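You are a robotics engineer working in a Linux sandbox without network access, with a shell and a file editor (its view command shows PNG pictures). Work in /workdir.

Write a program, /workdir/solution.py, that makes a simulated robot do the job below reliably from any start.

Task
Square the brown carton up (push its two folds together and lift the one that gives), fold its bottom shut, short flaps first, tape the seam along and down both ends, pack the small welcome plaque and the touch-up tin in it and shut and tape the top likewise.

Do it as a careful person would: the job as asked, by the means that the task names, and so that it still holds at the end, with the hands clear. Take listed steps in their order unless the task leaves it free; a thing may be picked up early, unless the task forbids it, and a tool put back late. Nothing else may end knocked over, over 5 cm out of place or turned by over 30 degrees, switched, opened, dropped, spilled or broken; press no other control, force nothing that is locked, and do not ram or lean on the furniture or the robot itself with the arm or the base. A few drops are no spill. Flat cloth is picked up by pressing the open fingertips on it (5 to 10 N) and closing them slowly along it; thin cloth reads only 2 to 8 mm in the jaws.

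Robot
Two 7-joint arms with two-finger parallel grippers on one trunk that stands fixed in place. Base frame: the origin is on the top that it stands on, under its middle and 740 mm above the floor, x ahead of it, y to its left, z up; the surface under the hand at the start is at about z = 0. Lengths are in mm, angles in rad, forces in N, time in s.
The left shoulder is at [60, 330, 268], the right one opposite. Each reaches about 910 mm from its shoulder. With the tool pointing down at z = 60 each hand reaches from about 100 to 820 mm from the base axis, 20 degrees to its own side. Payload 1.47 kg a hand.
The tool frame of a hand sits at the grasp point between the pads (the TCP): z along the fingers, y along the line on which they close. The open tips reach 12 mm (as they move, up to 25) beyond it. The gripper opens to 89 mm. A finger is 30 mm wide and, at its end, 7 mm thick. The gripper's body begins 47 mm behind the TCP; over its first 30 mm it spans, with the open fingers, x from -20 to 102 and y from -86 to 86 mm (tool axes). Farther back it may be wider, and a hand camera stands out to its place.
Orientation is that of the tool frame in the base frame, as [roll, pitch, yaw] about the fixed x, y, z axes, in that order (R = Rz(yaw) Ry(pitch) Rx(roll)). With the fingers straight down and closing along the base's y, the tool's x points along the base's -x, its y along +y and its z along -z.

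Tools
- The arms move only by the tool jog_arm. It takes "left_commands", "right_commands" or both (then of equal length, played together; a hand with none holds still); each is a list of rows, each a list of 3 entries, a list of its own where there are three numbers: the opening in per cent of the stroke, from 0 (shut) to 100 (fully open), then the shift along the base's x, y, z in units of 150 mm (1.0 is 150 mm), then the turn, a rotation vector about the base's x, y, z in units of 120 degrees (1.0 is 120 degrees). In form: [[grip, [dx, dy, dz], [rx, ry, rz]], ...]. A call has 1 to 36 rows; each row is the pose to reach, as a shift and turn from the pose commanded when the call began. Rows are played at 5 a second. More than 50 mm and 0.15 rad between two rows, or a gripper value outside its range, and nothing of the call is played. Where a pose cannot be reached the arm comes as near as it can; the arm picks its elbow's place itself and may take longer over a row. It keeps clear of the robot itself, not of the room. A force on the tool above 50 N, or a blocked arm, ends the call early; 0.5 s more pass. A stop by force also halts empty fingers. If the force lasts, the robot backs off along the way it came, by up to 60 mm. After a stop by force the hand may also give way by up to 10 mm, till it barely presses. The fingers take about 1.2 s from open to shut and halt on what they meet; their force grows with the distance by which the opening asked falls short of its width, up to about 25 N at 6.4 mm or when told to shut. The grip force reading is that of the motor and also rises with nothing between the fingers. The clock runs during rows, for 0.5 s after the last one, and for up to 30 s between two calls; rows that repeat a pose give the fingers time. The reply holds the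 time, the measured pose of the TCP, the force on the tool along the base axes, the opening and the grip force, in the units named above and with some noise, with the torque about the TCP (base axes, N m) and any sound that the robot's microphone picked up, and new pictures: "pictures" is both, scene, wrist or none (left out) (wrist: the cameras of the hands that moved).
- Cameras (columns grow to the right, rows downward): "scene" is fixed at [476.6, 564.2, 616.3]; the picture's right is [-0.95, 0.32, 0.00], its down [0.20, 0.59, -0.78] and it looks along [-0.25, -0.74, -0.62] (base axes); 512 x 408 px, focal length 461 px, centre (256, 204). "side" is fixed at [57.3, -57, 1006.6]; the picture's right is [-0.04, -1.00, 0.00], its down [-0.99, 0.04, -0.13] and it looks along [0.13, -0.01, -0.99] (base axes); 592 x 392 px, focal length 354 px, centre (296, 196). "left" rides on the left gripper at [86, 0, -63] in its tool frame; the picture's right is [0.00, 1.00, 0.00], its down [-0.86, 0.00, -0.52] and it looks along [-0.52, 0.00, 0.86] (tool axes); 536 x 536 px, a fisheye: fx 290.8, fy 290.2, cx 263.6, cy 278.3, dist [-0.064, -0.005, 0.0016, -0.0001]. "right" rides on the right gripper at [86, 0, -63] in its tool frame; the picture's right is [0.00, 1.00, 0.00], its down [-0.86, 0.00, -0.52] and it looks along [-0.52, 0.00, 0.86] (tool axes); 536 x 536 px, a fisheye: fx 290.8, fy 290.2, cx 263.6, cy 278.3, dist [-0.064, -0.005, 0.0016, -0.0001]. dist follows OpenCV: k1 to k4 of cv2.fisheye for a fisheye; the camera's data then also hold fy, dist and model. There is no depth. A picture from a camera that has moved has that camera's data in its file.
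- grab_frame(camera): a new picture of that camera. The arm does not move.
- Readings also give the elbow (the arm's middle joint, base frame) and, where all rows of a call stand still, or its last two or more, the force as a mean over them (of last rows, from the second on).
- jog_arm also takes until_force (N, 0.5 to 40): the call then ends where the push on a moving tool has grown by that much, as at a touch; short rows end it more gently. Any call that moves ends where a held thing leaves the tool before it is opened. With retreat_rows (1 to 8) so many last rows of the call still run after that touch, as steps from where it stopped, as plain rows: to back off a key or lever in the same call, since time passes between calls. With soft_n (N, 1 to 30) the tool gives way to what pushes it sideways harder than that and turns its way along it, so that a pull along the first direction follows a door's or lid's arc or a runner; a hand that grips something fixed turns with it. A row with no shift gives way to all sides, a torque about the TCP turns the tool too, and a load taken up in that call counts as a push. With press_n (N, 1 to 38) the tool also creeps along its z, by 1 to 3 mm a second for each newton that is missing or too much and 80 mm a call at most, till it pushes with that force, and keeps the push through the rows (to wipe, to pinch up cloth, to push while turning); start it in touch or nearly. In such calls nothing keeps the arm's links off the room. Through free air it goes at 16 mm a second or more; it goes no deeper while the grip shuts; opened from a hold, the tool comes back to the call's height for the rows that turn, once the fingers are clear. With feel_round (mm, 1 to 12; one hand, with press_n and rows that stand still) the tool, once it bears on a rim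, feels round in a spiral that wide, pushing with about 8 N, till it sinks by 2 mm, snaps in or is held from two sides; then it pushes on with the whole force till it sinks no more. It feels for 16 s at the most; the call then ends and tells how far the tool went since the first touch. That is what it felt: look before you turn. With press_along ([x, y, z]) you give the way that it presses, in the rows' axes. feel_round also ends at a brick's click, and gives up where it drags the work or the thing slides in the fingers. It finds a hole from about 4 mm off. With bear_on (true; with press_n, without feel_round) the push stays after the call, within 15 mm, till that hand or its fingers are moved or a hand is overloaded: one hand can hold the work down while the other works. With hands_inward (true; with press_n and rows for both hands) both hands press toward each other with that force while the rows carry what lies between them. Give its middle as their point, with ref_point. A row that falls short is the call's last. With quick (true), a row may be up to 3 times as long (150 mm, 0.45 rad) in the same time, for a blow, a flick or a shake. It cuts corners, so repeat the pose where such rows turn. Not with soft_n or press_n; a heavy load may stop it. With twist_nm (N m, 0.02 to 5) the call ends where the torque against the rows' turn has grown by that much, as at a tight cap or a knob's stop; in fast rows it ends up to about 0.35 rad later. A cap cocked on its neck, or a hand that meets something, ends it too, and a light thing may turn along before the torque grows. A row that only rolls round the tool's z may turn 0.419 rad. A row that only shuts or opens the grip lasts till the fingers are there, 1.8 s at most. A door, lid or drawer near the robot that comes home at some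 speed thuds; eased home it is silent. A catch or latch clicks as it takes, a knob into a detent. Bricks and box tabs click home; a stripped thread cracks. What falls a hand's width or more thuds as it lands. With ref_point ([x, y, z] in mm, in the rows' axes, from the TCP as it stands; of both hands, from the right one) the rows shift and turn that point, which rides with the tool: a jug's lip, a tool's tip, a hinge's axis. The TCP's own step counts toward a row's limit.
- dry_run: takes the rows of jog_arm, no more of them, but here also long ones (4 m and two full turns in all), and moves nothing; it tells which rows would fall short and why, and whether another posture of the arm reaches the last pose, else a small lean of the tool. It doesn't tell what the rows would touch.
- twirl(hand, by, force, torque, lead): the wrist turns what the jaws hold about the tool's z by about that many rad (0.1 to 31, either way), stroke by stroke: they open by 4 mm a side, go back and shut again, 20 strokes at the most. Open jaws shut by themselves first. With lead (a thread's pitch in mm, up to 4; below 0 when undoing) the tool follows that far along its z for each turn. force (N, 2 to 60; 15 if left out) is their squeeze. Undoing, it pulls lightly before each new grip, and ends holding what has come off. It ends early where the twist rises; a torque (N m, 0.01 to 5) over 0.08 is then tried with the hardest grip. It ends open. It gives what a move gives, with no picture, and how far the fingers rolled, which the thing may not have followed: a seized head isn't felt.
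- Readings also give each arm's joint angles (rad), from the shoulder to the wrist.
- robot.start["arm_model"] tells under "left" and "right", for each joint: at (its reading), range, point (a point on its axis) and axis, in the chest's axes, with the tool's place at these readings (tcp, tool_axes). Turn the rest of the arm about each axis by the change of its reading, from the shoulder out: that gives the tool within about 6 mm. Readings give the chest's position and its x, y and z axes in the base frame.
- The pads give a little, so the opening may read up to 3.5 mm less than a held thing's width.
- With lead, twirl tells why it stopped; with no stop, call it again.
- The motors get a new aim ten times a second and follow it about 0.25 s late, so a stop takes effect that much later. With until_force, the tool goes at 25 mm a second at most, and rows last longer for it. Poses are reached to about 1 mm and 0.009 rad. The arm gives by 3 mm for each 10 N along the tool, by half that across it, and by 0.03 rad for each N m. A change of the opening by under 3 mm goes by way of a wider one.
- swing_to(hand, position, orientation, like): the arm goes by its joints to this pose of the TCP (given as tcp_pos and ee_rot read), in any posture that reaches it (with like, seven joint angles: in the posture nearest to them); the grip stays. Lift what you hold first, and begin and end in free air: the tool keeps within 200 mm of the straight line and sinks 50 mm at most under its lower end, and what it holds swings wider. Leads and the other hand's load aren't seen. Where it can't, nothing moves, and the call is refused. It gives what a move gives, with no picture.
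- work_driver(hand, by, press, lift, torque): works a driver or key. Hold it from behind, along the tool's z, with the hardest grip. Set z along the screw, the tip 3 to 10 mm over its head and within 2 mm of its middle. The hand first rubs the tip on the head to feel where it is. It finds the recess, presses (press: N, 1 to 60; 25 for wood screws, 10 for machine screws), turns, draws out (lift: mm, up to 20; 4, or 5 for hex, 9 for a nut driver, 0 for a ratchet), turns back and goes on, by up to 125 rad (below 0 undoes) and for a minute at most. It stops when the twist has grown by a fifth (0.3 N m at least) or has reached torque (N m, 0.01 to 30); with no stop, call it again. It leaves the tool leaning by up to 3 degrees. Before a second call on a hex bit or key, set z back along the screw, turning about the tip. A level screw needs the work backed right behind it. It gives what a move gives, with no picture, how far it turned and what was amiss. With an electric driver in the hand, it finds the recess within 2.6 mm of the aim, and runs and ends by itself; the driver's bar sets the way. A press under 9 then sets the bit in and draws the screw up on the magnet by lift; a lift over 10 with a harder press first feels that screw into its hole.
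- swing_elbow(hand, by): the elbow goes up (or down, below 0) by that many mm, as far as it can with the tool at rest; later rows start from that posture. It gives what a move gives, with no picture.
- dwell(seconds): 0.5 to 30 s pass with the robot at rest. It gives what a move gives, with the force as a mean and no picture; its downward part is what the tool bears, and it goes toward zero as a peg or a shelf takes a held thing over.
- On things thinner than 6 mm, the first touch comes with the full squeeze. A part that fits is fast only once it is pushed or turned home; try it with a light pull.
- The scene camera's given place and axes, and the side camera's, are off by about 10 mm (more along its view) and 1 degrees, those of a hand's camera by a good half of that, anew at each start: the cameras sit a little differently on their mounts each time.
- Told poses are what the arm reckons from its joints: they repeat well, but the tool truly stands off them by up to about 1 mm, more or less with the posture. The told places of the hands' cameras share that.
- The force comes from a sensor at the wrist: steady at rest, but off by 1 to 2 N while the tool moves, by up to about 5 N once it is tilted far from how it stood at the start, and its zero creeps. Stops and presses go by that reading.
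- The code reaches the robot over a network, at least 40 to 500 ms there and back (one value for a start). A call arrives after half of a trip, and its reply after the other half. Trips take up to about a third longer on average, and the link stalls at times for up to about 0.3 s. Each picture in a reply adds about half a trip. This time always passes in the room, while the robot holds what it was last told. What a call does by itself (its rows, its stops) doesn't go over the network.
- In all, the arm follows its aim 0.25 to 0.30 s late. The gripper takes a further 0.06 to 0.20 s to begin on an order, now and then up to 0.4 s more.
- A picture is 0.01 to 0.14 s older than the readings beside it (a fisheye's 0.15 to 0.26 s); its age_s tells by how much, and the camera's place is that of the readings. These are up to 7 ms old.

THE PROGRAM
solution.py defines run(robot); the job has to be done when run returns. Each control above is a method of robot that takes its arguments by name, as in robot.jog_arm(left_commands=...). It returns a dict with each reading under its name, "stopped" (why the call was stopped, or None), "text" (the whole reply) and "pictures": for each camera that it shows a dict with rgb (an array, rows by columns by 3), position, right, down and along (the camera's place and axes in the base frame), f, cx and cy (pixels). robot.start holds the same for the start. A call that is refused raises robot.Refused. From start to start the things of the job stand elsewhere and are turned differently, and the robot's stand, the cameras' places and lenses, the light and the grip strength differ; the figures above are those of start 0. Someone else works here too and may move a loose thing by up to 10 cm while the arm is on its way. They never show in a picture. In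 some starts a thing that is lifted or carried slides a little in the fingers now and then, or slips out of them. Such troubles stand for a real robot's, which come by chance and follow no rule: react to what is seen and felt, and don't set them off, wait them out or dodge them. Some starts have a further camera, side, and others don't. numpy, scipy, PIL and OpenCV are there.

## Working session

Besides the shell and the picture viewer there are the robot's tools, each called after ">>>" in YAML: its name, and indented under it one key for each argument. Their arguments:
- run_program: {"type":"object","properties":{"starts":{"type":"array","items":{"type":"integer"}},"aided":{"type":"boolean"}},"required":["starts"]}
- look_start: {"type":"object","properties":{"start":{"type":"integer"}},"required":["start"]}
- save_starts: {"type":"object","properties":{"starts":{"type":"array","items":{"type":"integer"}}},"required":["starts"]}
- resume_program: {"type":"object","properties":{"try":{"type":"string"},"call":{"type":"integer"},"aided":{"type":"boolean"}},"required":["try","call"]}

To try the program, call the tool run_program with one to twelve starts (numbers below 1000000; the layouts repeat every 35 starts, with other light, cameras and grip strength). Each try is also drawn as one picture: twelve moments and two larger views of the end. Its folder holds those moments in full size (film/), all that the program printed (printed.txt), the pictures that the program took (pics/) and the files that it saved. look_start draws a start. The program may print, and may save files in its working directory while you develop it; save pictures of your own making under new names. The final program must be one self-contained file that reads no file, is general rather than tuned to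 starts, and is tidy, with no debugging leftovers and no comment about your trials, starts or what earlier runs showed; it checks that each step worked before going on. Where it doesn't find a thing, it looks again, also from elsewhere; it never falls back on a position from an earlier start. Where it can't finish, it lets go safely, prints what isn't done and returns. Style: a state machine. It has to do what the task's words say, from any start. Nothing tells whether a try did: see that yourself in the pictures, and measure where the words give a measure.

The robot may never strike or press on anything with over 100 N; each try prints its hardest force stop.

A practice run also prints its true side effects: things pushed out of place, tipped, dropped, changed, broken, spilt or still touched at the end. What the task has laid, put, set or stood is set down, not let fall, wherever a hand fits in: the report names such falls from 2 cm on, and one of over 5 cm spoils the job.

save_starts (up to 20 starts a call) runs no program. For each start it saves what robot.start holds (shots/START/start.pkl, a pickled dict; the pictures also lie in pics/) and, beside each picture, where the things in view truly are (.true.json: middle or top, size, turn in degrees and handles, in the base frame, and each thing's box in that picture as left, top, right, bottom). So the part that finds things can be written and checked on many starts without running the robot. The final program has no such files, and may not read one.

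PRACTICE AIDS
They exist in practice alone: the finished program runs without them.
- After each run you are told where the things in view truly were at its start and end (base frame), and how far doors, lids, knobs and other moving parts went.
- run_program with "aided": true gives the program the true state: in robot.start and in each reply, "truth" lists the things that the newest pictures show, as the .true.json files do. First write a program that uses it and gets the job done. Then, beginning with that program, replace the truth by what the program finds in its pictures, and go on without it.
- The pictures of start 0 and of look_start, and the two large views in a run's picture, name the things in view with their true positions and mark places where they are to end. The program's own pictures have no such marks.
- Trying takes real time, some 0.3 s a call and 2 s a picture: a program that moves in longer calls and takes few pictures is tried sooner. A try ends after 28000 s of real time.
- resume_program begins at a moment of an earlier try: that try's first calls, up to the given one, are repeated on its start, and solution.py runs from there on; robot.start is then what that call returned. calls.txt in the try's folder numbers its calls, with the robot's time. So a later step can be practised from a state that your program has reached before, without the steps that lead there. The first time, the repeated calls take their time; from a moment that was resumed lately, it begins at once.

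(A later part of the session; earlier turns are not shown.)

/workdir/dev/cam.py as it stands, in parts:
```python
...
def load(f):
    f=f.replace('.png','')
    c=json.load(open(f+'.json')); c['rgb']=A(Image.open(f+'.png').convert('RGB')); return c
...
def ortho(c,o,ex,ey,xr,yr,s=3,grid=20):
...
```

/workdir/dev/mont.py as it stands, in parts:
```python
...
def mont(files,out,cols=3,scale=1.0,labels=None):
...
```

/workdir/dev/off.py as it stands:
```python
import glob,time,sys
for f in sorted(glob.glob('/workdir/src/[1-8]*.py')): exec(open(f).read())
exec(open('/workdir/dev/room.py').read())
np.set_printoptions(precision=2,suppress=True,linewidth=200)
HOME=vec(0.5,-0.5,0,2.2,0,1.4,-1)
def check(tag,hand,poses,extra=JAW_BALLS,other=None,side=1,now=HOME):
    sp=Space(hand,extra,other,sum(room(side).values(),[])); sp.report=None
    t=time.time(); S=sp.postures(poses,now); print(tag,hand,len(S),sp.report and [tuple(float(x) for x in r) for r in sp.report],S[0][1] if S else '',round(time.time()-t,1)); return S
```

```bash
cd /workdir && cat dev/steps.py dev/room.py dev/begin.py dev/dbg.py dev/b.sh dev/e3.py dev/e4.py
```

```text
L,Rr=HANDS
def tip_reach(width): return np.sqrt(55**2-(width/2-8.6)**2)-30.1
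TIP=np.array([(x,y,24.2) for x in(-15,15) for y in(-6,6)])
def park(rig):
    for name,goal,z,yaws,offs in (('small welcome plaque',Pose.flat(560,255,0),26,(0,180),(0,35,-35,60,-60)),('touch-up tin',Pose.flat(410,275),32,range(0,360,45),(0,))):
        T=true_thing(rig,name); T.p[2]=0; rig.set_grip(L,82)
        G=[placed(turn(Z,y)@turn(Y,l)@axes(-Z,X),(0,0,22),(o,0,z-22+15*abs(sind(l)))) for o in offs for l in (0,20,-20) for y in yaws]
        g=G[rig.travel(L,*[[(T@g).shifted(80*Z),T@g] for g in G],ignore=['low'])]
        rig.move(L,T@g); rig.set_grip(L,0); rig.grip[L]=45; rig.shift(L,80*Z)
        O=[goal@Pose.flat(0,0,y)@g for y in yaws]
        o=O[rig.travel(L,*[[o.shifted(80*Z),o] for o in O],ignore=['low'])]
        rig.move(L,o,step=20); rig.set_grip(L,82); rig.shift(L,80*Z)
def drag(rig):
    DL=turn(Y,10)@axes([0,-sind(15),-cosd(15)],Y); DR=turn(Y,15)@axes([0,sind(15),-cosd(15)],-Y)
    def hands(C,z): return {L:C@placed(DL,(15,0,24.2),(35,100,z[0])),Rr:C@placed(DR,(15,0,24.2),(40,-100,z[1]))}
    G=Pose.flat(218,20,0); rig.move_both(rig.aim,grips={L:0,Rr:0})
    for k in range(3):
        C=flat_carton(rig); w,a=C.gap(G)
        if w<10 and a<.05: break
        for h in HANDS: rig.travel(h,[hands(c,z)[h] for c,z in((C,(80,80)),(C,(0,0)),(G,(0,0)))],ignore=['low'],alone=True)
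        rig.move_both(hands(C,(20,24))); rig.move_both(hands(C,(2,7)),step=5)
        n=int(max(w,a*200)/8)+1
        rig.play({h:[hands(C.toward(G,k/n),(2,7))[h] for k in range(1,n+1)] for h in HANDS})
        rig.move_both(hands(G,(80,80)))
def square(rig):
    C=flat_carton(rig); rig.move_both(rig.aim,grips={L:0,Rr:100})
    R=turn(X,20)@turn(Y,12)@axes(-Z,X)
    def left(t,z,y=120):
        P=placed(turn(Y,10)@axes([0,-sind(t),-cosd(t)],Y),(-15,0,24.2),(0,y,0))
        return C@P.shifted(Z*(z-P.at(TIP)[:,2].min()))
    EDGE=(13,44.4,12)
    def right(y,z): return C@placed(R,EDGE,(0,y,z))
    rig.travel(L,[left(4,80,132),left(4,1),left(37,1),left(37,60,260)],ignore=['low'],alone=True)
    rig.travel(Rr,[right(-305,80),right(-305,5),right(-240,125),right(-90,180),right(20,100)],ignore=['low'],alone=True)
    rig.move_both({L:left(4,8,132),Rr:right(-305,12)})
    rig.move_both({L:left(4,-2.5,132),Rr:right(-305,0)},step=3)
    zl=rig.pose(L).at(TIP)[:,2].min(); zr=rig.pose(Rr).at(EDGE)[2]-2.4; log('z',zl,zr)
    rig.move_both({L:left(4,zl+.7,132),Rr:right(-305,zr+10.5)})
    y0=-289; rig.move_both({L:left(4,zl+.7),Rr:right(y0,zr+10.5)},step=4)
    def fold(t,lift=3):
        d=vec(0,-240-170*cosd(t),170*sind(t)); d*=1-np.interp(t,(2,2.5,12,20,30,45,90),(0,15,14,8,4,1,-3))/norm(d)
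        d=turn(X,-min(lift,(t-2)/5))@d
        return right(y0+410+d[1],d[2]+zr+4.5)
    def over(t): return right(-122-170*cosd(t),170*sind(t)+np.interp(t,(100,140),(5,8)))
    for T in ((2.1,2.2,2.3,2.4,2.5,3,3.5,4,5,6),range(8,21,2),range(23,105,3)):
        rig.play({Rr:[fold(t,np.interp(t,(70,104),(2,-.5))) for t in T],L:[left(4+max(0,t-40)*.52,zl+.7) for t in T]})
    rig.move_both({Rr:over(107).shifted(-2*Z),L:left(37,1,124)},step=3)
    rig.move(L,left(37,3,135),left(37,60,290))
    rig.move(Rr,*[over(t) for t in np.linspace(107,137,11)],step=12)
    rig.move(Rr,*[over(t).shifted(Z*np.interp(t,(90,125),(3,0))) for t in np.linspace(137,80,14)],over(80).shifted((0,-30,60)))
def hold(hand,B,ph,al,gap=0,off=(0,0,0)):
    s=SIDE[hand]
    return B@placed(turn(Y,ph)@axes([0,-s*cosd(al),-sind(al)],Z),(0,0,23.2),vec(*off)+Y*s*(124+gap+15*abs(sind(al))))
def carry(rig,keys,step=20):
    paths={h:[] for h in HANDS}
    for a,b in zip(keys,keys[1:]):
        n=max(len(line(hold(h,*a),hold(h,*b),step,.1)) for h in HANDS)
        for k in range(1,n+1):
            s=k/n
            for h in HANDS: paths[h].append(hold(h,a[0].toward(b[0],s),*[np.array(u)*(1-s)+np.array(v)*s for u,v in zip(a[1:],b[1:])]))
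    return rig.play(paths)
def stand(rig):
    rig.picture('scene'); rig.move_both(rig.aim,grips={L:50,Rr:50}); B=true_box(rig.reply)
    rig.blocks['box']=[Block((-137,-124,-89),(137,124,89),B)]
    K=[(B,225,-15,25),(B,225,-15,-3),(Pose.flat(232,10,0,175),225,-15,-3),(Pose.flat(235,0,0,180),270,-15,-3),(Pose.flat(245,0,0,170),315,-15,-3),(Pose.flat(245,0,0,137),315,-15,-3),(Pose.flat(245,0,0,137),315,-15,25)]
    for h in HANDS: rig.travel(h,[hold(h,*k) for k in K],ignore=['box','low'],alone=True)
    carry(rig,K[:2],5); carry(rig,K[1:3]); carry(rig,K[2:5]); rig.picture('scene'); carry(rig,K[4:6],8); carry(rig,K[5:],5)
    rig.picture('scene')
def begin(robot):
    rig=Rig(Spy(robot)); rig.blocks=room(); rig.blocks['low']=[Block((-100,-900,-10),(900,900,50))]; return rig
def on_flap0(B,R,hinge,out,phi,r=58,shift=(0,0,0)):
    d=Z*cosd(phi)-out*sind(phi); m=out*cosd(phi)+Z*sind(phi)
    off=2-((TIP-(0,0,24.2))@R.T@m).min()
    return B@placed(R,(0,0,24.2),hinge+r*d+off*m+shift)
def lean(h,t): s=SIDE[h]; return axes([0,-s*sind(t),-cosd(t)],s*Y)
def shorts(rig,B,deep=130,wait=3):
    P=lambda h,phi:on_flap(B,lean(h,np.interp(phi,(100,160),(15,0))),vec(0,122*SIDE[h],46.5),SIDE[h]*Y,phi)
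    rig.blocks['box']=[Block((-89,-124,-140),(89,124,137),B)]
    rig.move_both(rig.aim,grips={L:0,Rr:0})
    for h in HANDS: rig.travel(h,[P(h,-25).shifted(50*Z),P(h,-25),P(h,60),P(h,deep)],ignore=['box'],alone=True)
    rig.move_both({h:P(h,-25) for h in HANDS})
    rig.play({h:[P(h,a) for a in np.arange(-15,126,5)] for h in HANDS})
    for a in range(135,deep+1,10):
        if not rig.play({h:[P(h,a-5),P(h,a)] for h in HANDS},until_force=10): break
    deep=a-10
    rig.play({h:[P(h,a) for a in np.arange(deep,49,-10)] for h in HANDS})
    rig.move_both({h:P(h,50).shifted(80*Z) for h in HANDS})
OPEN=np.array([(x,y,12) for x in(-15,15) for y in(-51,51)])
def on_long(B,R,tips,side,phi,r,y=0):
    out=side*X; d=Z*cosd(phi)-out*sind(phi); m=out*cosd(phi)+Z*sind(phi); c=tips.mean(0)
    return B@placed(R,c,vec(87*side,y,50.5)+r*d+(2-((tips-c)@R.T@m).min())*m)
def longs(rig,B):
    RF=axes([-sind(15),-sind(25),-1],Y); F=lambda phi,y=25,r=68:on_long(B,RF,TIP,1,phi,r,y)
    RN=axes([sind(10),sind(25),-1],-Y); N=lambda phi,y=-25,r=68:on_long(B,RN,TIP,-1,phi,r,y)
    rig.blocks['box']=[Block((-89,-124,-140),(89,124,137),B)]
    rig.travel(L,[F(-15).shifted(60*Z),F(-15),F(90)],ignore=['box'],alone=True)
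    rig.travel(Rr,[N(-15).shifted(60*Z),N(-15),N(90)],ignore=['box'],alone=True)
    def go(A,**kw): return rig.play({L:[F(a,np.interp(a,(20,70),(10,40)),np.interp(a,(20,70),(68,50))) for a in A],Rr:[N(a,-np.interp(a,(20,70),(10,40)),np.interp(a,(20,70),(68,50))) for a in A]},**kw)
    go([-15])
    for A in (range(-10,16,5),range(20,31,5),range(35,61,5)):
        if not go(A,until_force=15): raise Trouble('jam')
    go(range(65,93,3)); rig.picture('scene'); go(range(80,30,-10))
    rig.move_both({L:F(40,120).shifted(70*Z),Rr:N(40,-120).shifted(70*Z)}); rig.picture('scene')
GRIP=Pose((30,0,2),axes([sind(45),0,-cosd(45)],[1,0,1]))
GUN=np.array([(-45,0,0,18),(-10,0,0,18),(55,0,0,18),(112,27,0,44),(146,27,0,44),(129,44,0,44),(129,10,0,44),(195,-15,0,32),(232,-28,0,30)],float)

def take_gun(rig):
    G=true_thing(rig,'red tape gun'); rig.set_grip(Rr,60); T=G@GRIP
    rig.travel(Rr,[T.shifted(90*Z),T]); rig.move(Rr,T,step=20); rig.set_grip(Rr,0); rig.shift(Rr,120*Z,step=15)
    armed(rig); log('gun',G.p,G.yaw)
def armed(rig): rig.grip[Rr]=0; rig.load[Rr]=np.column_stack([GRIP.inverse().at(GUN[:,:3]),GUN[:,3]])
def gun(B,y,z,g,x=0):
    u=Y*cosd(g)-Z*sind(g)
    return B@placed(axes(X,u),ROLLER,(x,y,z))@GRIP
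def shift_box(rig,G):
    rig.move_both(rig.aim,grips={L:100,Rr:100}); B=true_box(rig.reply)
    rig.blocks['box']=[Block((-89,-124,-140),(89,124,120),B)]
    P=lambda h,B,gap:B@placed(lean(h,33),(-15,0,12),(0,SIDE[h]*(124+gap),25))
    for h in HANDS: rig.travel(h,[P(h,B,30).shifted(60*Z),P(h,B,30),P(h,B,0),P(h,G,0),P(h,G,30)],ignore=['box','low'],alone=True)
    rig.move_both({h:P(h,B,25) for h in HANDS}); rig.move_both({h:P(h,B,-2) for h in HANDS},step=5)
    rig.play({h:[P(h,B.toward(G,k/14).shifted(6*Z),-2) for k in range(15)]+[P(h,G,-2)] for h in HANDS})
    rig.move_both({h:P(h,G,30) for h in HANDS},step=10); rig.move_both({h:P(h,G,30).shifted(80*Z) for h in HANDS})
def room(side=1):
    lean=lambda x:Pose((x,0,0),turn(Y,29.5))
    F=Pose() if side>0 else Pose.flat(295,0,180)
    return {'room':[Block((455,-900,375),(900,10,620),F),Block((465,-900,920),(900,150,1200),F),Block((700,-900,0),(900,900,1200),F),Block((-900,-900,0),(0,-690,1200),F),Block((-900,-1200,0),(900,-830,1200),F)],
     'leaflet':[Block((0,-480,0),(200,y,305),F@lean(x)) for x,y in ((348,75),(440,165))]}
def begin(robot):
    rig=Rig(Spy(robot)); rig.blocks=room(); rig.blocks['low']=[Block((-100,-900,-10),(900,900,50))]; return rig

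# ---- development only
import time as _time, pickle, warnings; warnings.simplefilter('ignore')
np.set_printoptions(precision=2,suppress=True,linewidth=200)
_LOG=open('log.txt','w')
def log(*a):
    print(*a,file=_LOG,flush=True)
def thing(r,name):
    for t in r.get('truth',[]):
        if t['name']==name: return t
def ang(r):
    o={}
    for t in r.get('truth',[]):
        if 'now' in t: o[''.join(w[0] for w in t['name'].split()[2:]).replace('bf','B').replace('tf','T')]=t['now']
    w=[o.pop(k) if k!='bw' else 180-o.pop(k) for k in ('lw','rw','bw') if k in o]
    try:
        K,_=true_K(r); e=Rotation.from_matrix(K.R).as_euler('YXZ'.lower(),degrees=True); ks=f" K{[round(v) for v in K.p]} p{e[0]:.0f} r{e[1]:.0f} y{e[2]:.0f}"
    except Exception: ks=''
    return (f'W={w[0]:.0f} ' if w else '')+' '.join(f'{k}={v:.0f}' for k,v in sorted(o.items(),key=lambda kv:kv[0][1:]+kv[0]) if abs(v)>2.5)+ks
class Spy:
    def __init__(s,robot): s._r=robot; s.start=robot.start; s.Refused=robot.Refused; s.n=0; s.last=robot.start
    def __getattr__(s,name):
        def f(**kw):
            s.n+=1
            try: r=getattr(s._r,name)(**kw)
            except s.Refused as e:
                log(s.n,name,'REFUSED',e,'##',kw.get('hand'),kw.get('like')); s.n-=1; raise
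            s.last=r
            if 'clock' not in r or 'left_tcp_pos' not in r: log(s.n,name,kw.get('camera',''),'' if name=='grab_frame' else r['text'][:200]); return r
            hs=[h for h in HANDS if h+'_commands' in kw or kw.get('hand')==h or norm(vec(*r[h+'_force']))>7] or HANDS
            ex=[l for l in r['text'].split('\n') if not l.startswith(('left_','right_','chest','clock','stops so','truth')) and 'joints allow' not in l and 'picture' not in l]
            ex=' !! '+' | '.join(ex).replace('out of reach, approached as far as the arm can','OOR').replace(' (1 is at the shoulder)','').replace('the force on the tool changed by as much as was asked; the commanded pose now lies on the row\'s line, as far along as the tool got','touch') if ex else ''
            log(s.n,name[:5],r['clock'],*[f"{h[0].upper()}{[round(v) for v in r[h+'_tcp_pos']]} F{[round(v,1) for v in r.get(h+'_mean force',r[h+'_force'])]} w{r[h+'_gripper_width']:.0f}".replace(', ',',') for h in hs],ang(r).replace(', ',','),ex,'##',*[r[h+'_joint angles'] for h in hs],*[r[h+'_wrist_torque'] for h in hs])
            return r
        return f
def flat_carton(rig):
    c=thing(rig.reply,'brown carton')
    if c: return Pose.flat(*c['centre'][:2],c['yaw']+90)
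    c=thing(rig.reply,'brown carton inside'); return Pose.flat(*c['top'][:2],c['yaw']+90)@Pose((45,0,0))
def dump(rig):
    for t in rig.reply.get('truth',[]):
        if 'carton' in t['name'] and 'leaflet' not in t['name']: log('   ##',{k:v for k,v in t.items() if k not in('box','moves','shut_open')})
def true_K(r):
    """carton frame (x bottom->top, y to left wall, z front->back) at the middle of the tube, and wall angle"""
    th=90
    for n,f in (('left wall',lambda a:a),('right wall',lambda a:a),('back wall',lambda a:180-a)):
        t=thing(r,'brown carton '+n)
        if t: th=f(t['now'])
    e=vec(0,-cosd(th),sind(th)); n=vec(0,sind(th),cosd(th))
    W={'front':(-85*e-2*Z,-Y,50.5),'back':(85*e+2*Z,Y,50.5),'left':(120*Y+2*n,-e,46.5),'right':(-120*Y-2*n,e,46.5)}
    P=[];D=[]
    for k,(c,ax,h) in W.items():
        t=thing(r,'brown carton'+('' if k=='front' else f' {k} wall'))
        if t:
            P.append((c,t['centre']))
            if 'axis' in t: D.append((-X,t['axis']))
        for end,s in (('top',1),('bottom',-1)):
            t=thing(r,f'brown carton {k} {end} flap')
            if t: P.append((c+s*h*X,t['pivot'])); D.append((s*ax,t['axis']))
    a,b=np.array([p[0] for p in P]),np.array([p[1] for p in P])
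    A=np.vstack([a-a.mean(0)]+[60*np.array(d[0]) for d in D]); Bv=np.vstack([b-b.mean(0)]+[60*np.array(d[1]) for d in D])
    R=Rotation.align_vectors(Bv,A)[0].as_matrix()
    return Pose(b.mean(0)-R@a.mean(0),R),th
def true_box(r):
    K,th=true_K(r); y=K.R[:,1]*np.sign(K.R[1,1])
    return Pose.flat(K.p[0],K.p[1],np.degrees(np.arctan2(-y[0],y[1])),K.p[2])
def true_thing(rig,name):
    for cam in (None,'side','scene','left','right'):
        if cam: rig.robot.grab_frame(camera=cam); rig.rest()
        t=thing(rig.reply,name)
        if t: return Pose.flat(*(t['handles'][0] if 'handles' in t else t['centre'])[:2],t['yaw'],t['centre'][2])
#!/bin/bash
cd /workdir; cat src/[1-8]*.py dev/dbg.py "$@" > solution.py; python3 -m py_compile solution.py; date
GUNAT=Pose.flat(74,-599,0)
def pick(rig,hand,name,T,G):
    rig.set_grip(hand,opening(name,25)); g=G[rig.travel(hand,*[[(T@g).shifted(HOVER),T@g] for g in G],ignore=[name])]
    rig.picture(hand); grasp_thing(rig,hand,name,T,g); return g
def box(rig): rig.picture('scene'); rig.rest(); return true_box(rig.reply)
def run(robot):
    rig=begin(robot); del rig.blocks['low']; B=true_box(rig.reply); rig.blocks['carton']=carton_block(B,118)
    rig.grip[RIGHT]=0; rig.load[RIGHT]=np.column_stack([GUN_GRASP.inverse().at(HULL[GUN][:,:3]),HULL[GUN][:,3]]); t=Taper(rig,B,GUN_GRASP); rig.shift(LEFT,90*Z,step=10)
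    log('STRIP'); t.strip(); rig.picture('right'); put_down(rig,RIGHT,GUN,GUN_GRASP,[GUNAT]); rig.travel(LEFT,[Pose((450,150,350),axes(-Z,X))]); rig.picture('scene')
    for h in HANDS:
        eye=B.at((70,SIDE[h]*230,90)); at=B.at((0,SIDE[h]*124,0))
        rig.travel(h,*[[Pose(eye,axes(at-eye,u))@CAMERA.inverse()] for u in (-Z,X,-X,Z)]); rig.picture(h)
def run(robot):
    rig=begin(robot); c=thing(rig.reply,'brown carton')
    if c and c['yaw']>0: rig.blocks.update(room(-1))
    rig.set_grips(100,100); out=[]
    for k in range(4):
        for h in HANDS:
            s=SIDE[h]
            P=[Pose((330,200*s,330),axes(-Z,-X)),Pose((300,330*s,400),from_end(h,-35)),Pose((250,200*s,330),axes((sind(10),0,-cosd(10)),X)),Pose((260,135*s,400),from_end(h,22))][k]
            rig.travel(h,[P])
        rig.rest()
        for h in HANDS:
            r=rig.robot.grab_frame(camera=h); out.append((h,r['pictures'][h],{g:(rig.joints(g),rig.width(g)) for g in HANDS},r.get('truth')))
    pickle.dump(out,open('views.pkl','wb'))
```

```bash
cd /workdir && cat dev/cam.py dev/mock.py dev/l.py dev/v.py dev/mont.py; ls shots/0 shots/0/pics; cat shots/0/pics/*scene.true.json | head -c 2500; ls runs | tail -30
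```

```text
import numpy as np, json, cv2
from PIL import Image
A=np.array
def load(f):
    f=f.replace('.png','')
    c=json.load(open(f+'.json')); c['rgb']=A(Image.open(f+'.png').convert('RGB')); return c
def proj(c,P):
    P=np.asarray(P,float); d=P-A(c['position']); x=d@A(c['right']); y=d@A(c['down']); z=d@A(c['along'])
    if c.get('model')=='fisheye':
        r=np.hypot(x,y)+1e-9; t=np.arctan2(r,z); k=c['dist']; td=t*(1+k[0]*t**2+k[1]*t**4+k[2]*t**6+k[3]*t**8)
        return np.stack([c['cx']+c['f']*td*x/r,c['cy']+c['fy']*td*y/r],-1)
    return np.stack([c['cx']+c['f']*x/z,c['cy']+c.get('fy',c['f'])*y/z],-1)
def ray(c,uv):
    x=(uv[0]-c['cx'])/c['f']; y=(uv[1]-c['cy'])/c.get('fy',c['f'])
    if c.get('model')=='fisheye':
        td=np.hypot(x,y); t=td; k=c['dist']
        for _ in range(20): t=td/(1+k[0]*t**2+k[1]*t**4+k[2]*t**6+k[3]*t**8)
        v=A([np.sin(t)*x/td,np.sin(t)*y/td,np.cos(t)])
    else: v=A([x,y,1.]); v/=np.linalg.norm(v)
    return A(c['position']),v[0]*A(c['right'])+v[1]*A(c['down'])+v[2]*A(c['along'])
def tri(obs):
    M=np.zeros((3,3));b=np.zeros(3)
    for c,uv in obs:
        o,d=ray(c,uv); Q=np.eye(3)-np.outer(d,d); M+=Q;b+=Q@o
    p=np.linalg.solve(M,b); return p,[np.linalg.norm(proj(c,p)-uv) for c,uv in obs]
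def ortho(c,o,ex,ey,xr,yr,s=3,grid=20):
    xs=np.arange(xr[0],xr[1],1/s); ys=np.arange(yr[1],yr[0],-1/s)
    X,Y=np.meshgrid(xs,ys); P=A(o,float)+X[...,None]*A(ex)+Y[...,None]*A(ey)
    uv=proj(c,P).astype(np.float32); im=cv2.remap(c['rgb'],uv[...,0],uv[...,1],cv2.INTER_CUBIC)
    if grid:
        ov=im.copy()
        for x in range(int(np.ceil(xr[0]/grid))*grid,int(xr[1]),grid):
            u=int((x-xr[0])*s); cv2.line(ov,(u,0),(u,im.shape[0]),(0,255,255),1); cv2.putText(im,str(x),(u+1,22),0,0.35,(255,255,0)); cv2.putText(ov,str(x),(u+1,22),0,0.35,(255,255,0))
        for y in range(int(np.ceil(yr[0]/grid))*grid,int(yr[1]),grid):
            v=int((yr[1]-y)*s); cv2.line(ov,(0,v),(im.shape[1],v),(0,255,255),1); cv2.putText(im,str(y),(1,v-1),0,0.35,(255,255,0)); cv2.putText(ov,str(y),(1,v-1),0,0.35,(255,255,0))
        im=cv2.addWeighted(im,.8,ov,.2,0)
    return Image.fromarray(im)
exec(open('/workdir/dev/off.py').read())
def log(*a): print(*a)
class Mock:
    """kinematic stand-in for the robot: reports reach, joint room and arm-arm / room clearance"""
    class Refused(Exception): pass
    def __init__(s,qL=(0.222,0.339,0.459,1.562,-0.154,1.281,-2.44),qR=(1.23,-0.92,-0.674,2.244,-0.522,1.679,-2.424),quiet=True):
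        s.q={'left':vec(*qL),'right':vec(*qR)}; s.w={h:88.8 for h in HANDS}; s.t=0; s.n=0; s.rig=None; s.quiet=quiet; s.start=s.reply()
    def reply(s):
        r={'stopped':None,'text':'','clock':s.t,'pictures':{}}
        for h in HANDS:
            P=tool_pose(h,s.q[h]); r.update({h+'_tcp_pos':P.p,h+'_ee_rot':Rotation.from_matrix(P.R).as_euler('xyz'),h+'_joint angles':s.q[h],h+'_gripper_width':s.w[h],h+'_force':(0,0,0)})
        return r
    def jog_arm(s,**kw):
        s.n+=1; hs=[h for h in HANDS if h+'_commands' in kw]; P0={h:tool_pose(h,s.q[h]) for h in hs}; worst={h:[9,999,999,True] for h in hs}
        for k in range(len(kw[hs[0]+'_commands'])):
            s.t+=.2
            for h in hs:
                g,d,r=kw[h+'_commands'][k]; s.w[h]=g*.888
                q,ok=reach(h,Pose(P0[h].p+150*vec(*d),Rotation.from_rotvec(np.radians(120)*vec(*r)).as_matrix()@P0[h].R),s.q[h],12); s.q[h]=q[0]; worst[h][3]&=ok[0]
            for h in hs:
                w=worst[h]; w[0]=min(w[0],joint_room(s.q[h])); sp=s.rig.space(h,['carton','box','low',PLAQUE,TIN,GUN],True); w[1]=min(w[1],sp.clearance(s.q[h])[0])
                c,r,_=arm_balls(h,s.q[h],s.rig.tool_balls(h)); w[2]=min(w[2],ball_gaps(c,r,*s.rig.space(h).other)[0])
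        s.t+=1
        for h,w in worst.items():
            if not s.quiet or w[0]<.15 or w[1]<10 or w[2]<15 or not w[3]:
                import traceback; fr=[f for f in traceback.extract_stack() if f.name not in('play','move','move_both','shift','jog_arm','set_grip','<module>')]
                print('  ',s.n,'/'.join(f'{f.name}:{f.lineno}' for f in fr[-2:]),h,tool_pose(h,s.q[h]).p.round(),'room %.2f clear %.0f arms %.0f'%tuple(w[:3]),'' if w[3] else 'UNREACHED')
        return s.reply()
    def swing_to(s,hand,like,**kw): s.n+=1; s.t+=2.5; s.q[hand]=vec(*like); return s.reply()
    def dwell(s,seconds): s.t+=seconds; return s.reply()
def mock_rig(**kw):
    m=Mock(**kw); rig=Rig(m); m.rig=rig; rig.blocks=room(); rig.picture=lambda c:None; return rig
_post=Space.postures
def _p(s,poses,now,seeds=40):
    s.report=None; r=_post(s,poses,now,seeds)
    if not r and LOUD:
        print('   no posture',s.hand,s.report)
        for k,p in enumerate(poses):
            s.report=None; _post(s,[p],now); a=s.report; o=s.other; s.other=None; s.report=None; _post(s,[p],now); print('     ',k,p.p.round(),a and tuple(map(float,a[0][:2])),'alone',s.report and tuple(map(float,s.report[0][:2]))); s.other=o
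    return r
Space.postures=_p; LOUD=True
import sys,glob,re,os,time
# l.py [run] [first] [last]
a=sys.argv[1:]; run=sorted(glob.glob('/workdir/runs/'+(a[0] if a and a[0]!='-' else '')+'*'))[-1]
if not a:
    if os.path.exists('/tmp/last') and open('/tmp/last').read()==run: print('no new run'); sys.exit()
    open('/tmp/last','w').write(run)
lines=open(run+'/log.txt').read().split('\n')
total=len(open(run+'/calls.txt').readlines()) if os.path.exists(run+'/calls.txt') else 0
ns=[int(l.split()[0]) for l in lines if re.match(r'\d+ ',l) and 'REFUSED' not in l]; off=total-max(ns+[0])
print(time.strftime('%H:%M'),run.split('/')[-1],'calls',total)
lo,hi=(int(a[1]) if len(a)>1 else 0),(int(a[2]) if len(a)>2 else 10**6)
if lo<0: lo+=total
prev=None; n=off; sw=0
for l in lines:
    l=re.sub(r' *##.*','',l)
    if not l: continue
    m=re.match(r'(\d+) (.*)',l)
    if m: n=int(m[1])+off; l=f'{n} {m[2]}'
    if not lo<=n<=hi: continue
    l=l.replace('jog_a ','').replace('-0 ','0 ').replace(' p0','').replace(' r0','').replace('grab_frame','pic')
    l=re.sub(r' F\[([^\]]*)\]',lambda m:m[0] if max(abs(float(v)) for v in m[1].split(','))>1.5 else '',l)
    k=re.search(r'W=.*? y-?\d+',l); same=False
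    if k:
        kk=k[0].replace('y-0','y0')
        if kk==prev: l=l.replace(k[0],''); same=True
        prev=kk
    if ' swing ' in l and (same or not k) and '!!' not in l: continue
    print(re.sub(' +',' ',l).replace(' w0',''))
import sys,glob; sys.path.insert(0,'/workdir/dev')
from mont import mont; from cam import *
# v.py run pattern cols scale [first last]
run=sorted(glob.glob(f'/workdir/runs/{sys.argv[1]}*'))[-1] if sys.argv[1]!='-' else sorted(glob.glob('/workdir/runs/*'))[-1]
fs=sorted(f for p in sys.argv[2].split(',') for f in glob.glob(f'{run}/pics/*{p}*.png') if '/000_' not in f)
if len(sys.argv)>5: fs=fs[int(sys.argv[5]):int(sys.argv[6]) if len(sys.argv)>6 else None]
ims=[]
if not fs: Image.new("RGB",(20,20)).save("/tmp/a.png"); print("no pictures"); sys.exit()
for f in fs:
    c=load(f); im=Image.fromarray((255*(c['rgb']/255)**.8).astype(np.uint8))
    if c['down'][2]>0.1: im=im.rotate(180)
    ims.append(im)
mont(ims,'/tmp/a.png',int(sys.argv[3]),float(sys.argv[4]),[f.split('/')[-1] for f in fs]); print(run,len(fs))
import sys
from PIL import Image, ImageDraw
def mont(files,out,cols=3,scale=1.0,labels=None):
    ims=[Image.open(f).convert('RGB') if isinstance(f,str) else f for f in files]
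    ims=[i.resize((int(i.width*scale),int(i.height*scale)),Image.LANCZOS) for i in ims]
    w=max(i.width for i in ims);h=max(i.height for i in ims)
    rows=(len(ims)+cols-1)//cols
    M=Image.new('RGB',(w*cols,h*rows))
    for k,i in enumerate(ims):
        M.paste(i,((k%cols)*w,(k//cols)*h))
        lab=labels[k] if labels else (files[k][-30:] if isinstance(files[k],str) else str(k))
        d=ImageDraw.Draw(M); d.rectangle([(k%cols)*w,(k//cols)*h,(k%cols)*w+6*len(lab)+4,(k//cols)*h+12],fill=(0,0,0)); d.text(((k%cols)*w+2,(k//cols)*h),lab,fill=(255,255,0))
    M.save(out)
if __name__=='__main__':
    mont(sys.argv[4:],sys.argv[1],int(sys.argv[2]),float(sys.argv[3]))
shots/0:
pics
start.pkl

shots/0/pics:
000_left.json
000_left.png
000_left.true.json
000_right.json
000_right.png
000_right.true.json
000_scene.json
000_scene.png
000_scene.true.json
000_side.json
000_side.png
000_side.true.json
{"time_s": 0.0, "things": [{"name": "brown carton", "centre": [138.0, -147.0, 2.0], "size": [240.0, 101.0, 4.0], "yaw": -86.0, "tilt": 0, "foot_top_z": [0.0, 4.0], "box": [259, 184, 341, 237]}, {"name": "small welcome plaque", "centre": [291.0, 172.0, 10.0], "size": [200.0, 52.0, 19.0], "yaw": -50.0, "tilt": 0, "foot_top_z": [0.0, 19.0], "box": [217, 289, 347, 377]}, {"name": "brown carton inside", "top": [93.0, -150.0, 89.0], "size": [228.0, 158.0], "yaw": -86.0}, {"name": "touch-up tin", "centre": [112.0, 67.0, 23.0], "size": [51.0, 51.0, 46.0], "yaw": 123.0, "tilt": 0, "foot_top_z": [0.0, 46.0], "box": [335, 233, 368, 272]}, {"name": "carton leaflet", "centre": [548.0, -206.0, 133.0], "size": [420.0, 193.0, 265.0], "yaw": -102.0, "tilt": 0, "foot_top_z": [0.0, 265.0], "box": [0, 92, 147, 305]}, {"name": "brown carton back top flap", "centre": [242.0, -311.0, 12.0], "handles": [[277.0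, -308.0, 12.0]], "moves": "turns", "axis": [-0.06, 1.0, 0.0], "pivot": [199.0, -313.0, 12.0], "now": 0.0, "shut_open": [90.0, 0.0], "box": [192, 132, 260, 193]}, {"name": "brown carton right top flap", "centre": [241.0, -346.0, 5.0], "handles": [[275.0, -344.0, 5.0]], "moves": "turns", "axis": [0.06, -1.0, 0.03], "pivot": [198.0, -349.0, 5.0], "now": -0.0, "shut_open": [90.0, 0.0]}, {"name": "brown carton back wall", "centre": [149.0, -317.0, 12.0], "moves": "turns", "axis": [-1.0, -0.06, 0.0], "pivot": [156.0, -436.0, 10.0], "now": 178.0, "shut_open": [90.0, 0.0], "box": [224, 124, 303, 184]}, {"name": "brown carton front top flap", "centre": [232.0, -141.0, 2.0], "handles": [[266.0, -139.0, 2.0]], "moves": "turns", "axis": [0.06, -1.0, 0.0], "pivot": [189.0, -144.0, 2.0], "now": 0.0, "shut_open": [90.0, 0.0], "box": [214, 179, 294, 248]}, {"name": "brown carton left top flap", "centre": [225.0, -106.0, 9.0], "handles": [[260.0, -104.0, 9.0]], "moves": "turns", "axis": [-0.06, 1.0, -0.03], "pivot": [182.0, -109.0, 9.0], "now": 0.0, "shut_open": [90.0, 0.0], "box": [226, 184, 297, 246]}, {"name": "red tape gun", "centre": [161.0, -559.0, 29.0], "size": [307.0, 125.0, 58.0], "yaw": 17.0, "tilt": 0, "foot_top_z": [0.0, 58.0], "handles": [[77.0, -603.0, 29.0]], "box": [167, 80, 269, 124]}, {"name": "brown carton left wall", "centre": [136.0, -112.0, 9.0], "moves": "turns", "axis": [-1.0, -0.06, 0.0], "pivot": [141.0, -197.0, 10.0], "now": 2.0, "shut_open": [90.0, 0.0], "box": [263, 174, 340, 235]}, {"name": "brown carton back bottom flap", "centre": [55.0, -323.0, 12.0], "hand022_start5
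023_start5
024_start5
025_start5
026_start5
027_start5
028_start5
029_start5
030_start5
031_start5
032_start5
033_start5
034_start5
035_start5
036_start5
037_start5
038_start5
039_start5
040_start5
041_start5
042_start5
043_start5
044_start5
045_start5
046_start1
046_start10
046_start16
046_start26
046_start30
046_start8
```

```bash
cd /workdir && cat dev/off.py; python3 - <<'E'
import pickle,sys; sys.path.insert(0,'dev')
from mont import *
import numpy as np
ims=[]
for s in (1,8,30):
    V=pickle.load(open(f'runs/046_start{s}/views.pkl','rb'))
    ims+=[Image.fromarray(np.asarray(v[1]['rgb'],np.uint8)) for v in V]
mont(ims,'/tmp/a.png',8,.46)
print({k:v for k,v in V[0][1].items() if k!='rgb'})
ims=[f'shots/{s}/pics/000_scene.png' for s in range(35)]
mont(ims,'/tmp/b.png',7,.55,[str(s) for s in range(35)])
E
```

```text
import glob,time,sys
for f in sorted(glob.glob('/workdir/src/[1-8]*.py')): exec(open(f).read())
exec(open('/workdir/dev/room.py').read())
np.set_printoptions(precision=2,suppress=True,linewidth=200)
HOME=vec(0.5,-0.5,0,2.2,0,1.4,-1)
def check(tag,hand,poses,extra=JAW_BALLS,other=None,side=1,now=HOME):
    sp=Space(hand,extra,other,sum(room(side).values(),[])); sp.report=None
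    t=time.time(); S=sp.postures(poses,now); print(tag,hand,len(S),sp.report and [tuple(float(x) for x in r) for r in sp.report],S[0][1] if S else '',round(time.time()-t,1)); return S
{'position': array([243.5, 200.5, 393.4]), 'right': array([ 0.0022,  1.    , -0.001 ]), 'down': array([ 0.8565, -0.0014,  0.5163]), 'along': array([ 0.5163, -0.002 , -0.8565]), 'f': 290.8, 'cx': 263.6, 'cy': 278.3, 'fy': 290.2, 'dist': array([-0.064 , -0.005 ,  0.0016, -0.0001]), 'model': 'fisheye', 'age_s': 0.204}
```

View /tmp/a.png

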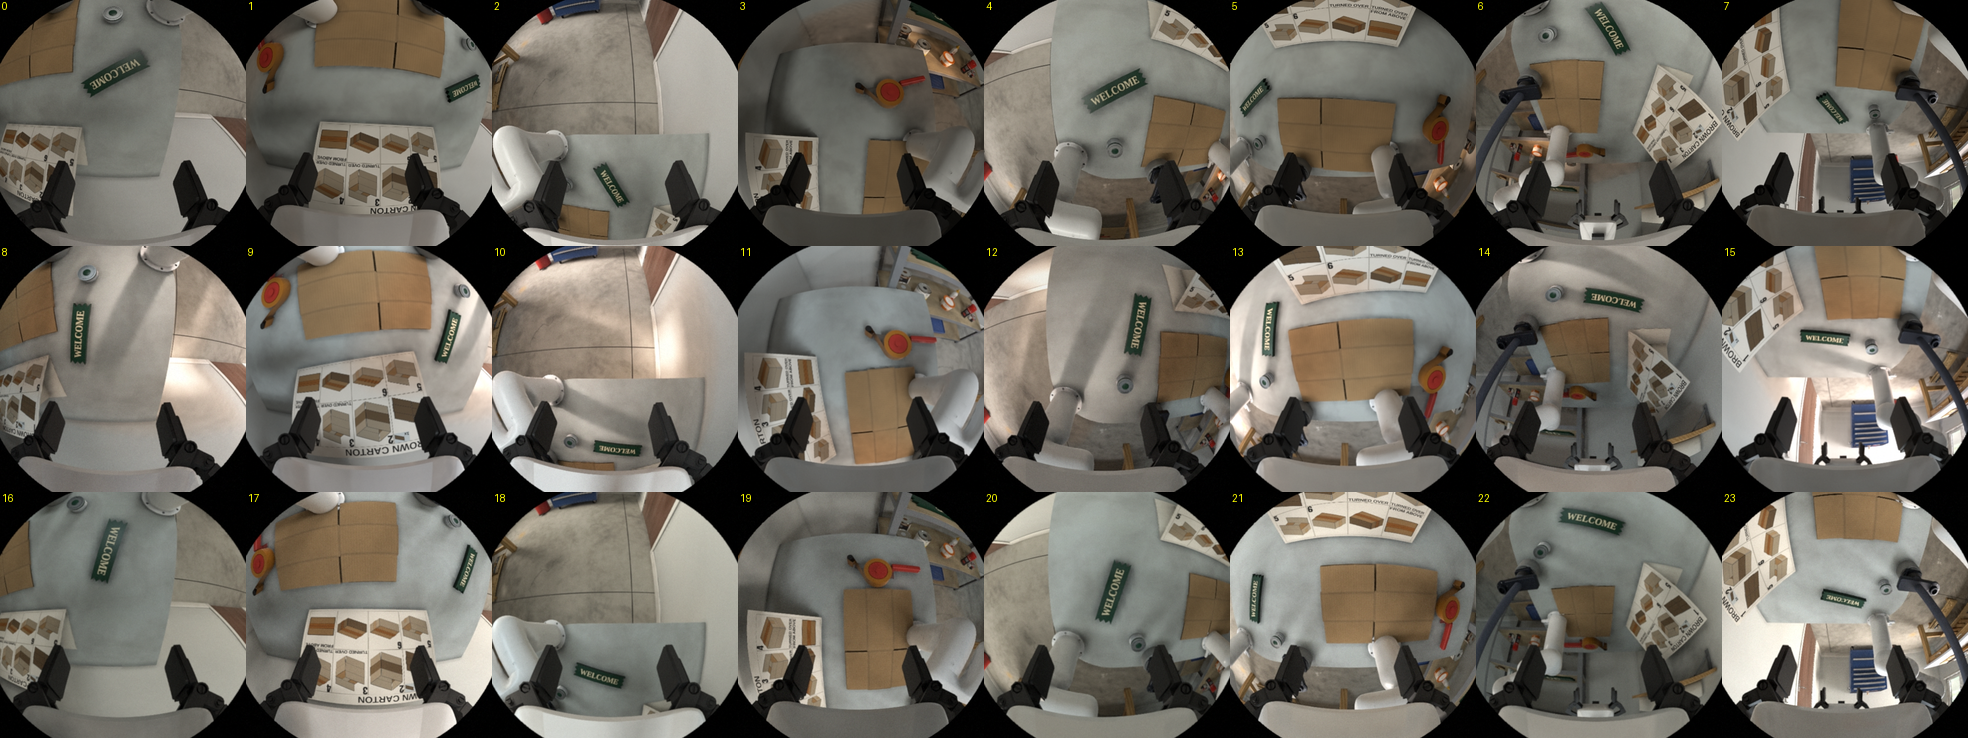

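View /tmp/b.png

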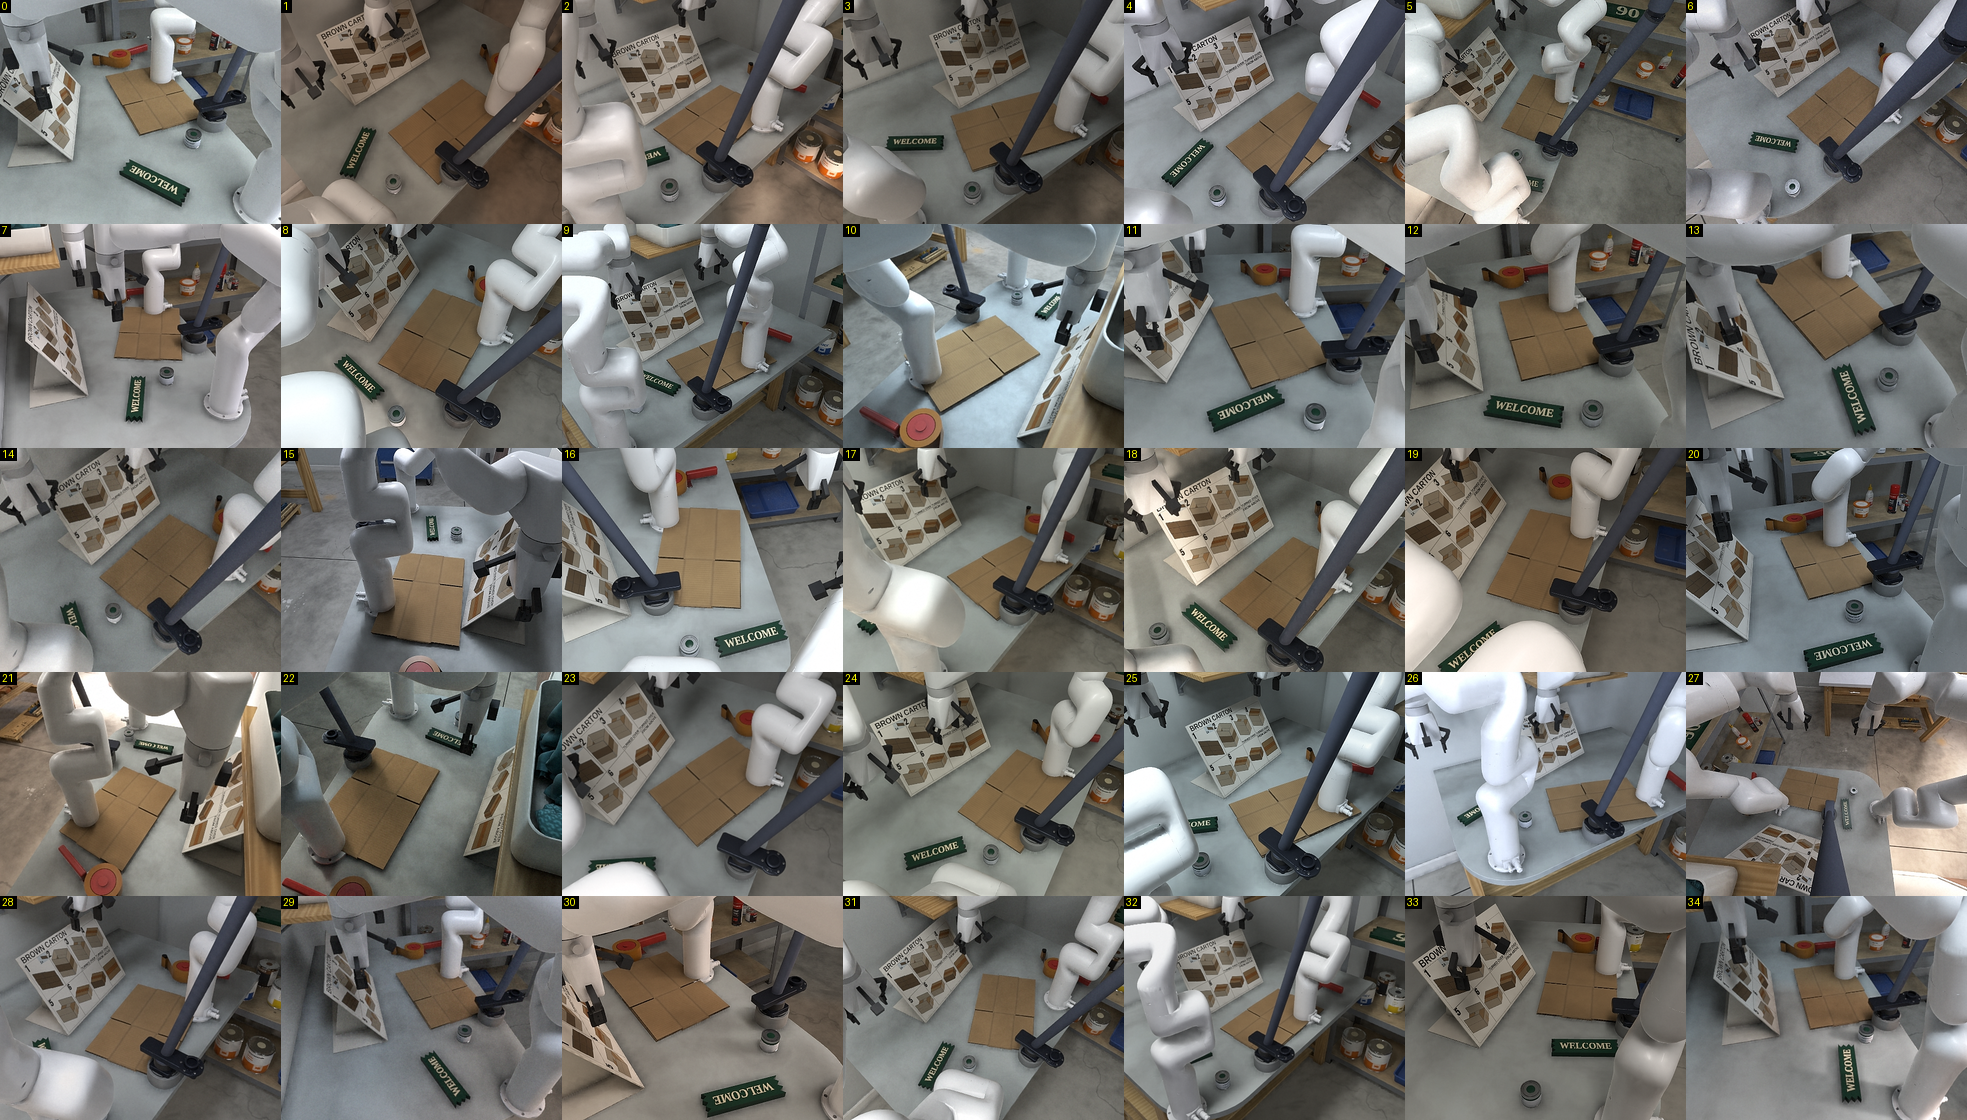

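```bash
cd /workdir && python3 - <<'E'
import pickle,sys; sys.path.insert(0,'dev')
from mont import *; from cam import *
ims=[];lab=[]
for s in (1,8,10,16,26,30):
    V=pickle.load(open(f'runs/046_start{s}/views.pkl','rb'))
    S=pickle.load(open('dev/truth.pkl','rb'))[s]
    T=S if isinstance(S,dict) else {t['name']:t for t in S}
    t=T['touch-up tin']['centre']
    for k in ((0,4,6,7,5) if s!=16 else (1,5,7,6,4)):
        c=dict(V[k][1]); c['rgb']=np.asarray(c['rgb'],np.uint8)
        ims.append(ortho(c,(t[0],t[1],46),(1,0,0),(0,1,0),(-60,60),(-60,60),1.6,0)); lab.append(f'{s}.{k}')
mont(ims,'/tmp/a.png',10,1,lab)
ims=[]
for s in (1,8,10):
    V=pickle.load(open(f'runs/046_start{s}/views.pkl','rb'))
    T=pickle.load(open('dev/truth.pkl','rb'))[s]
    for n,k,z,xr,yr in (('red tape gun',3,45,(-170,170),(-85,85)),('small welcome plaque',4,19,(-170,170),(-85,85))):
        t=T[n]; a=np.radians(t['yaw']); c=dict(V[k][1]); c['rgb']=np.asarray(c['rgb'],np.uint8)
        ims.append(ortho(c,(*t['centre'][:2],z),(np.cos(a),np.sin(a),0),(-np.sin(a),np.cos(a),0),xr,yr,1.9,0))
mont(ims[::2]+ims[1::2],'/tmp/b.png',3,1)
E
```

```text
Traceback (most recent call last):
  File "<stdin>", line 18, in <module>
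KeyError: 'red tape gun'
```

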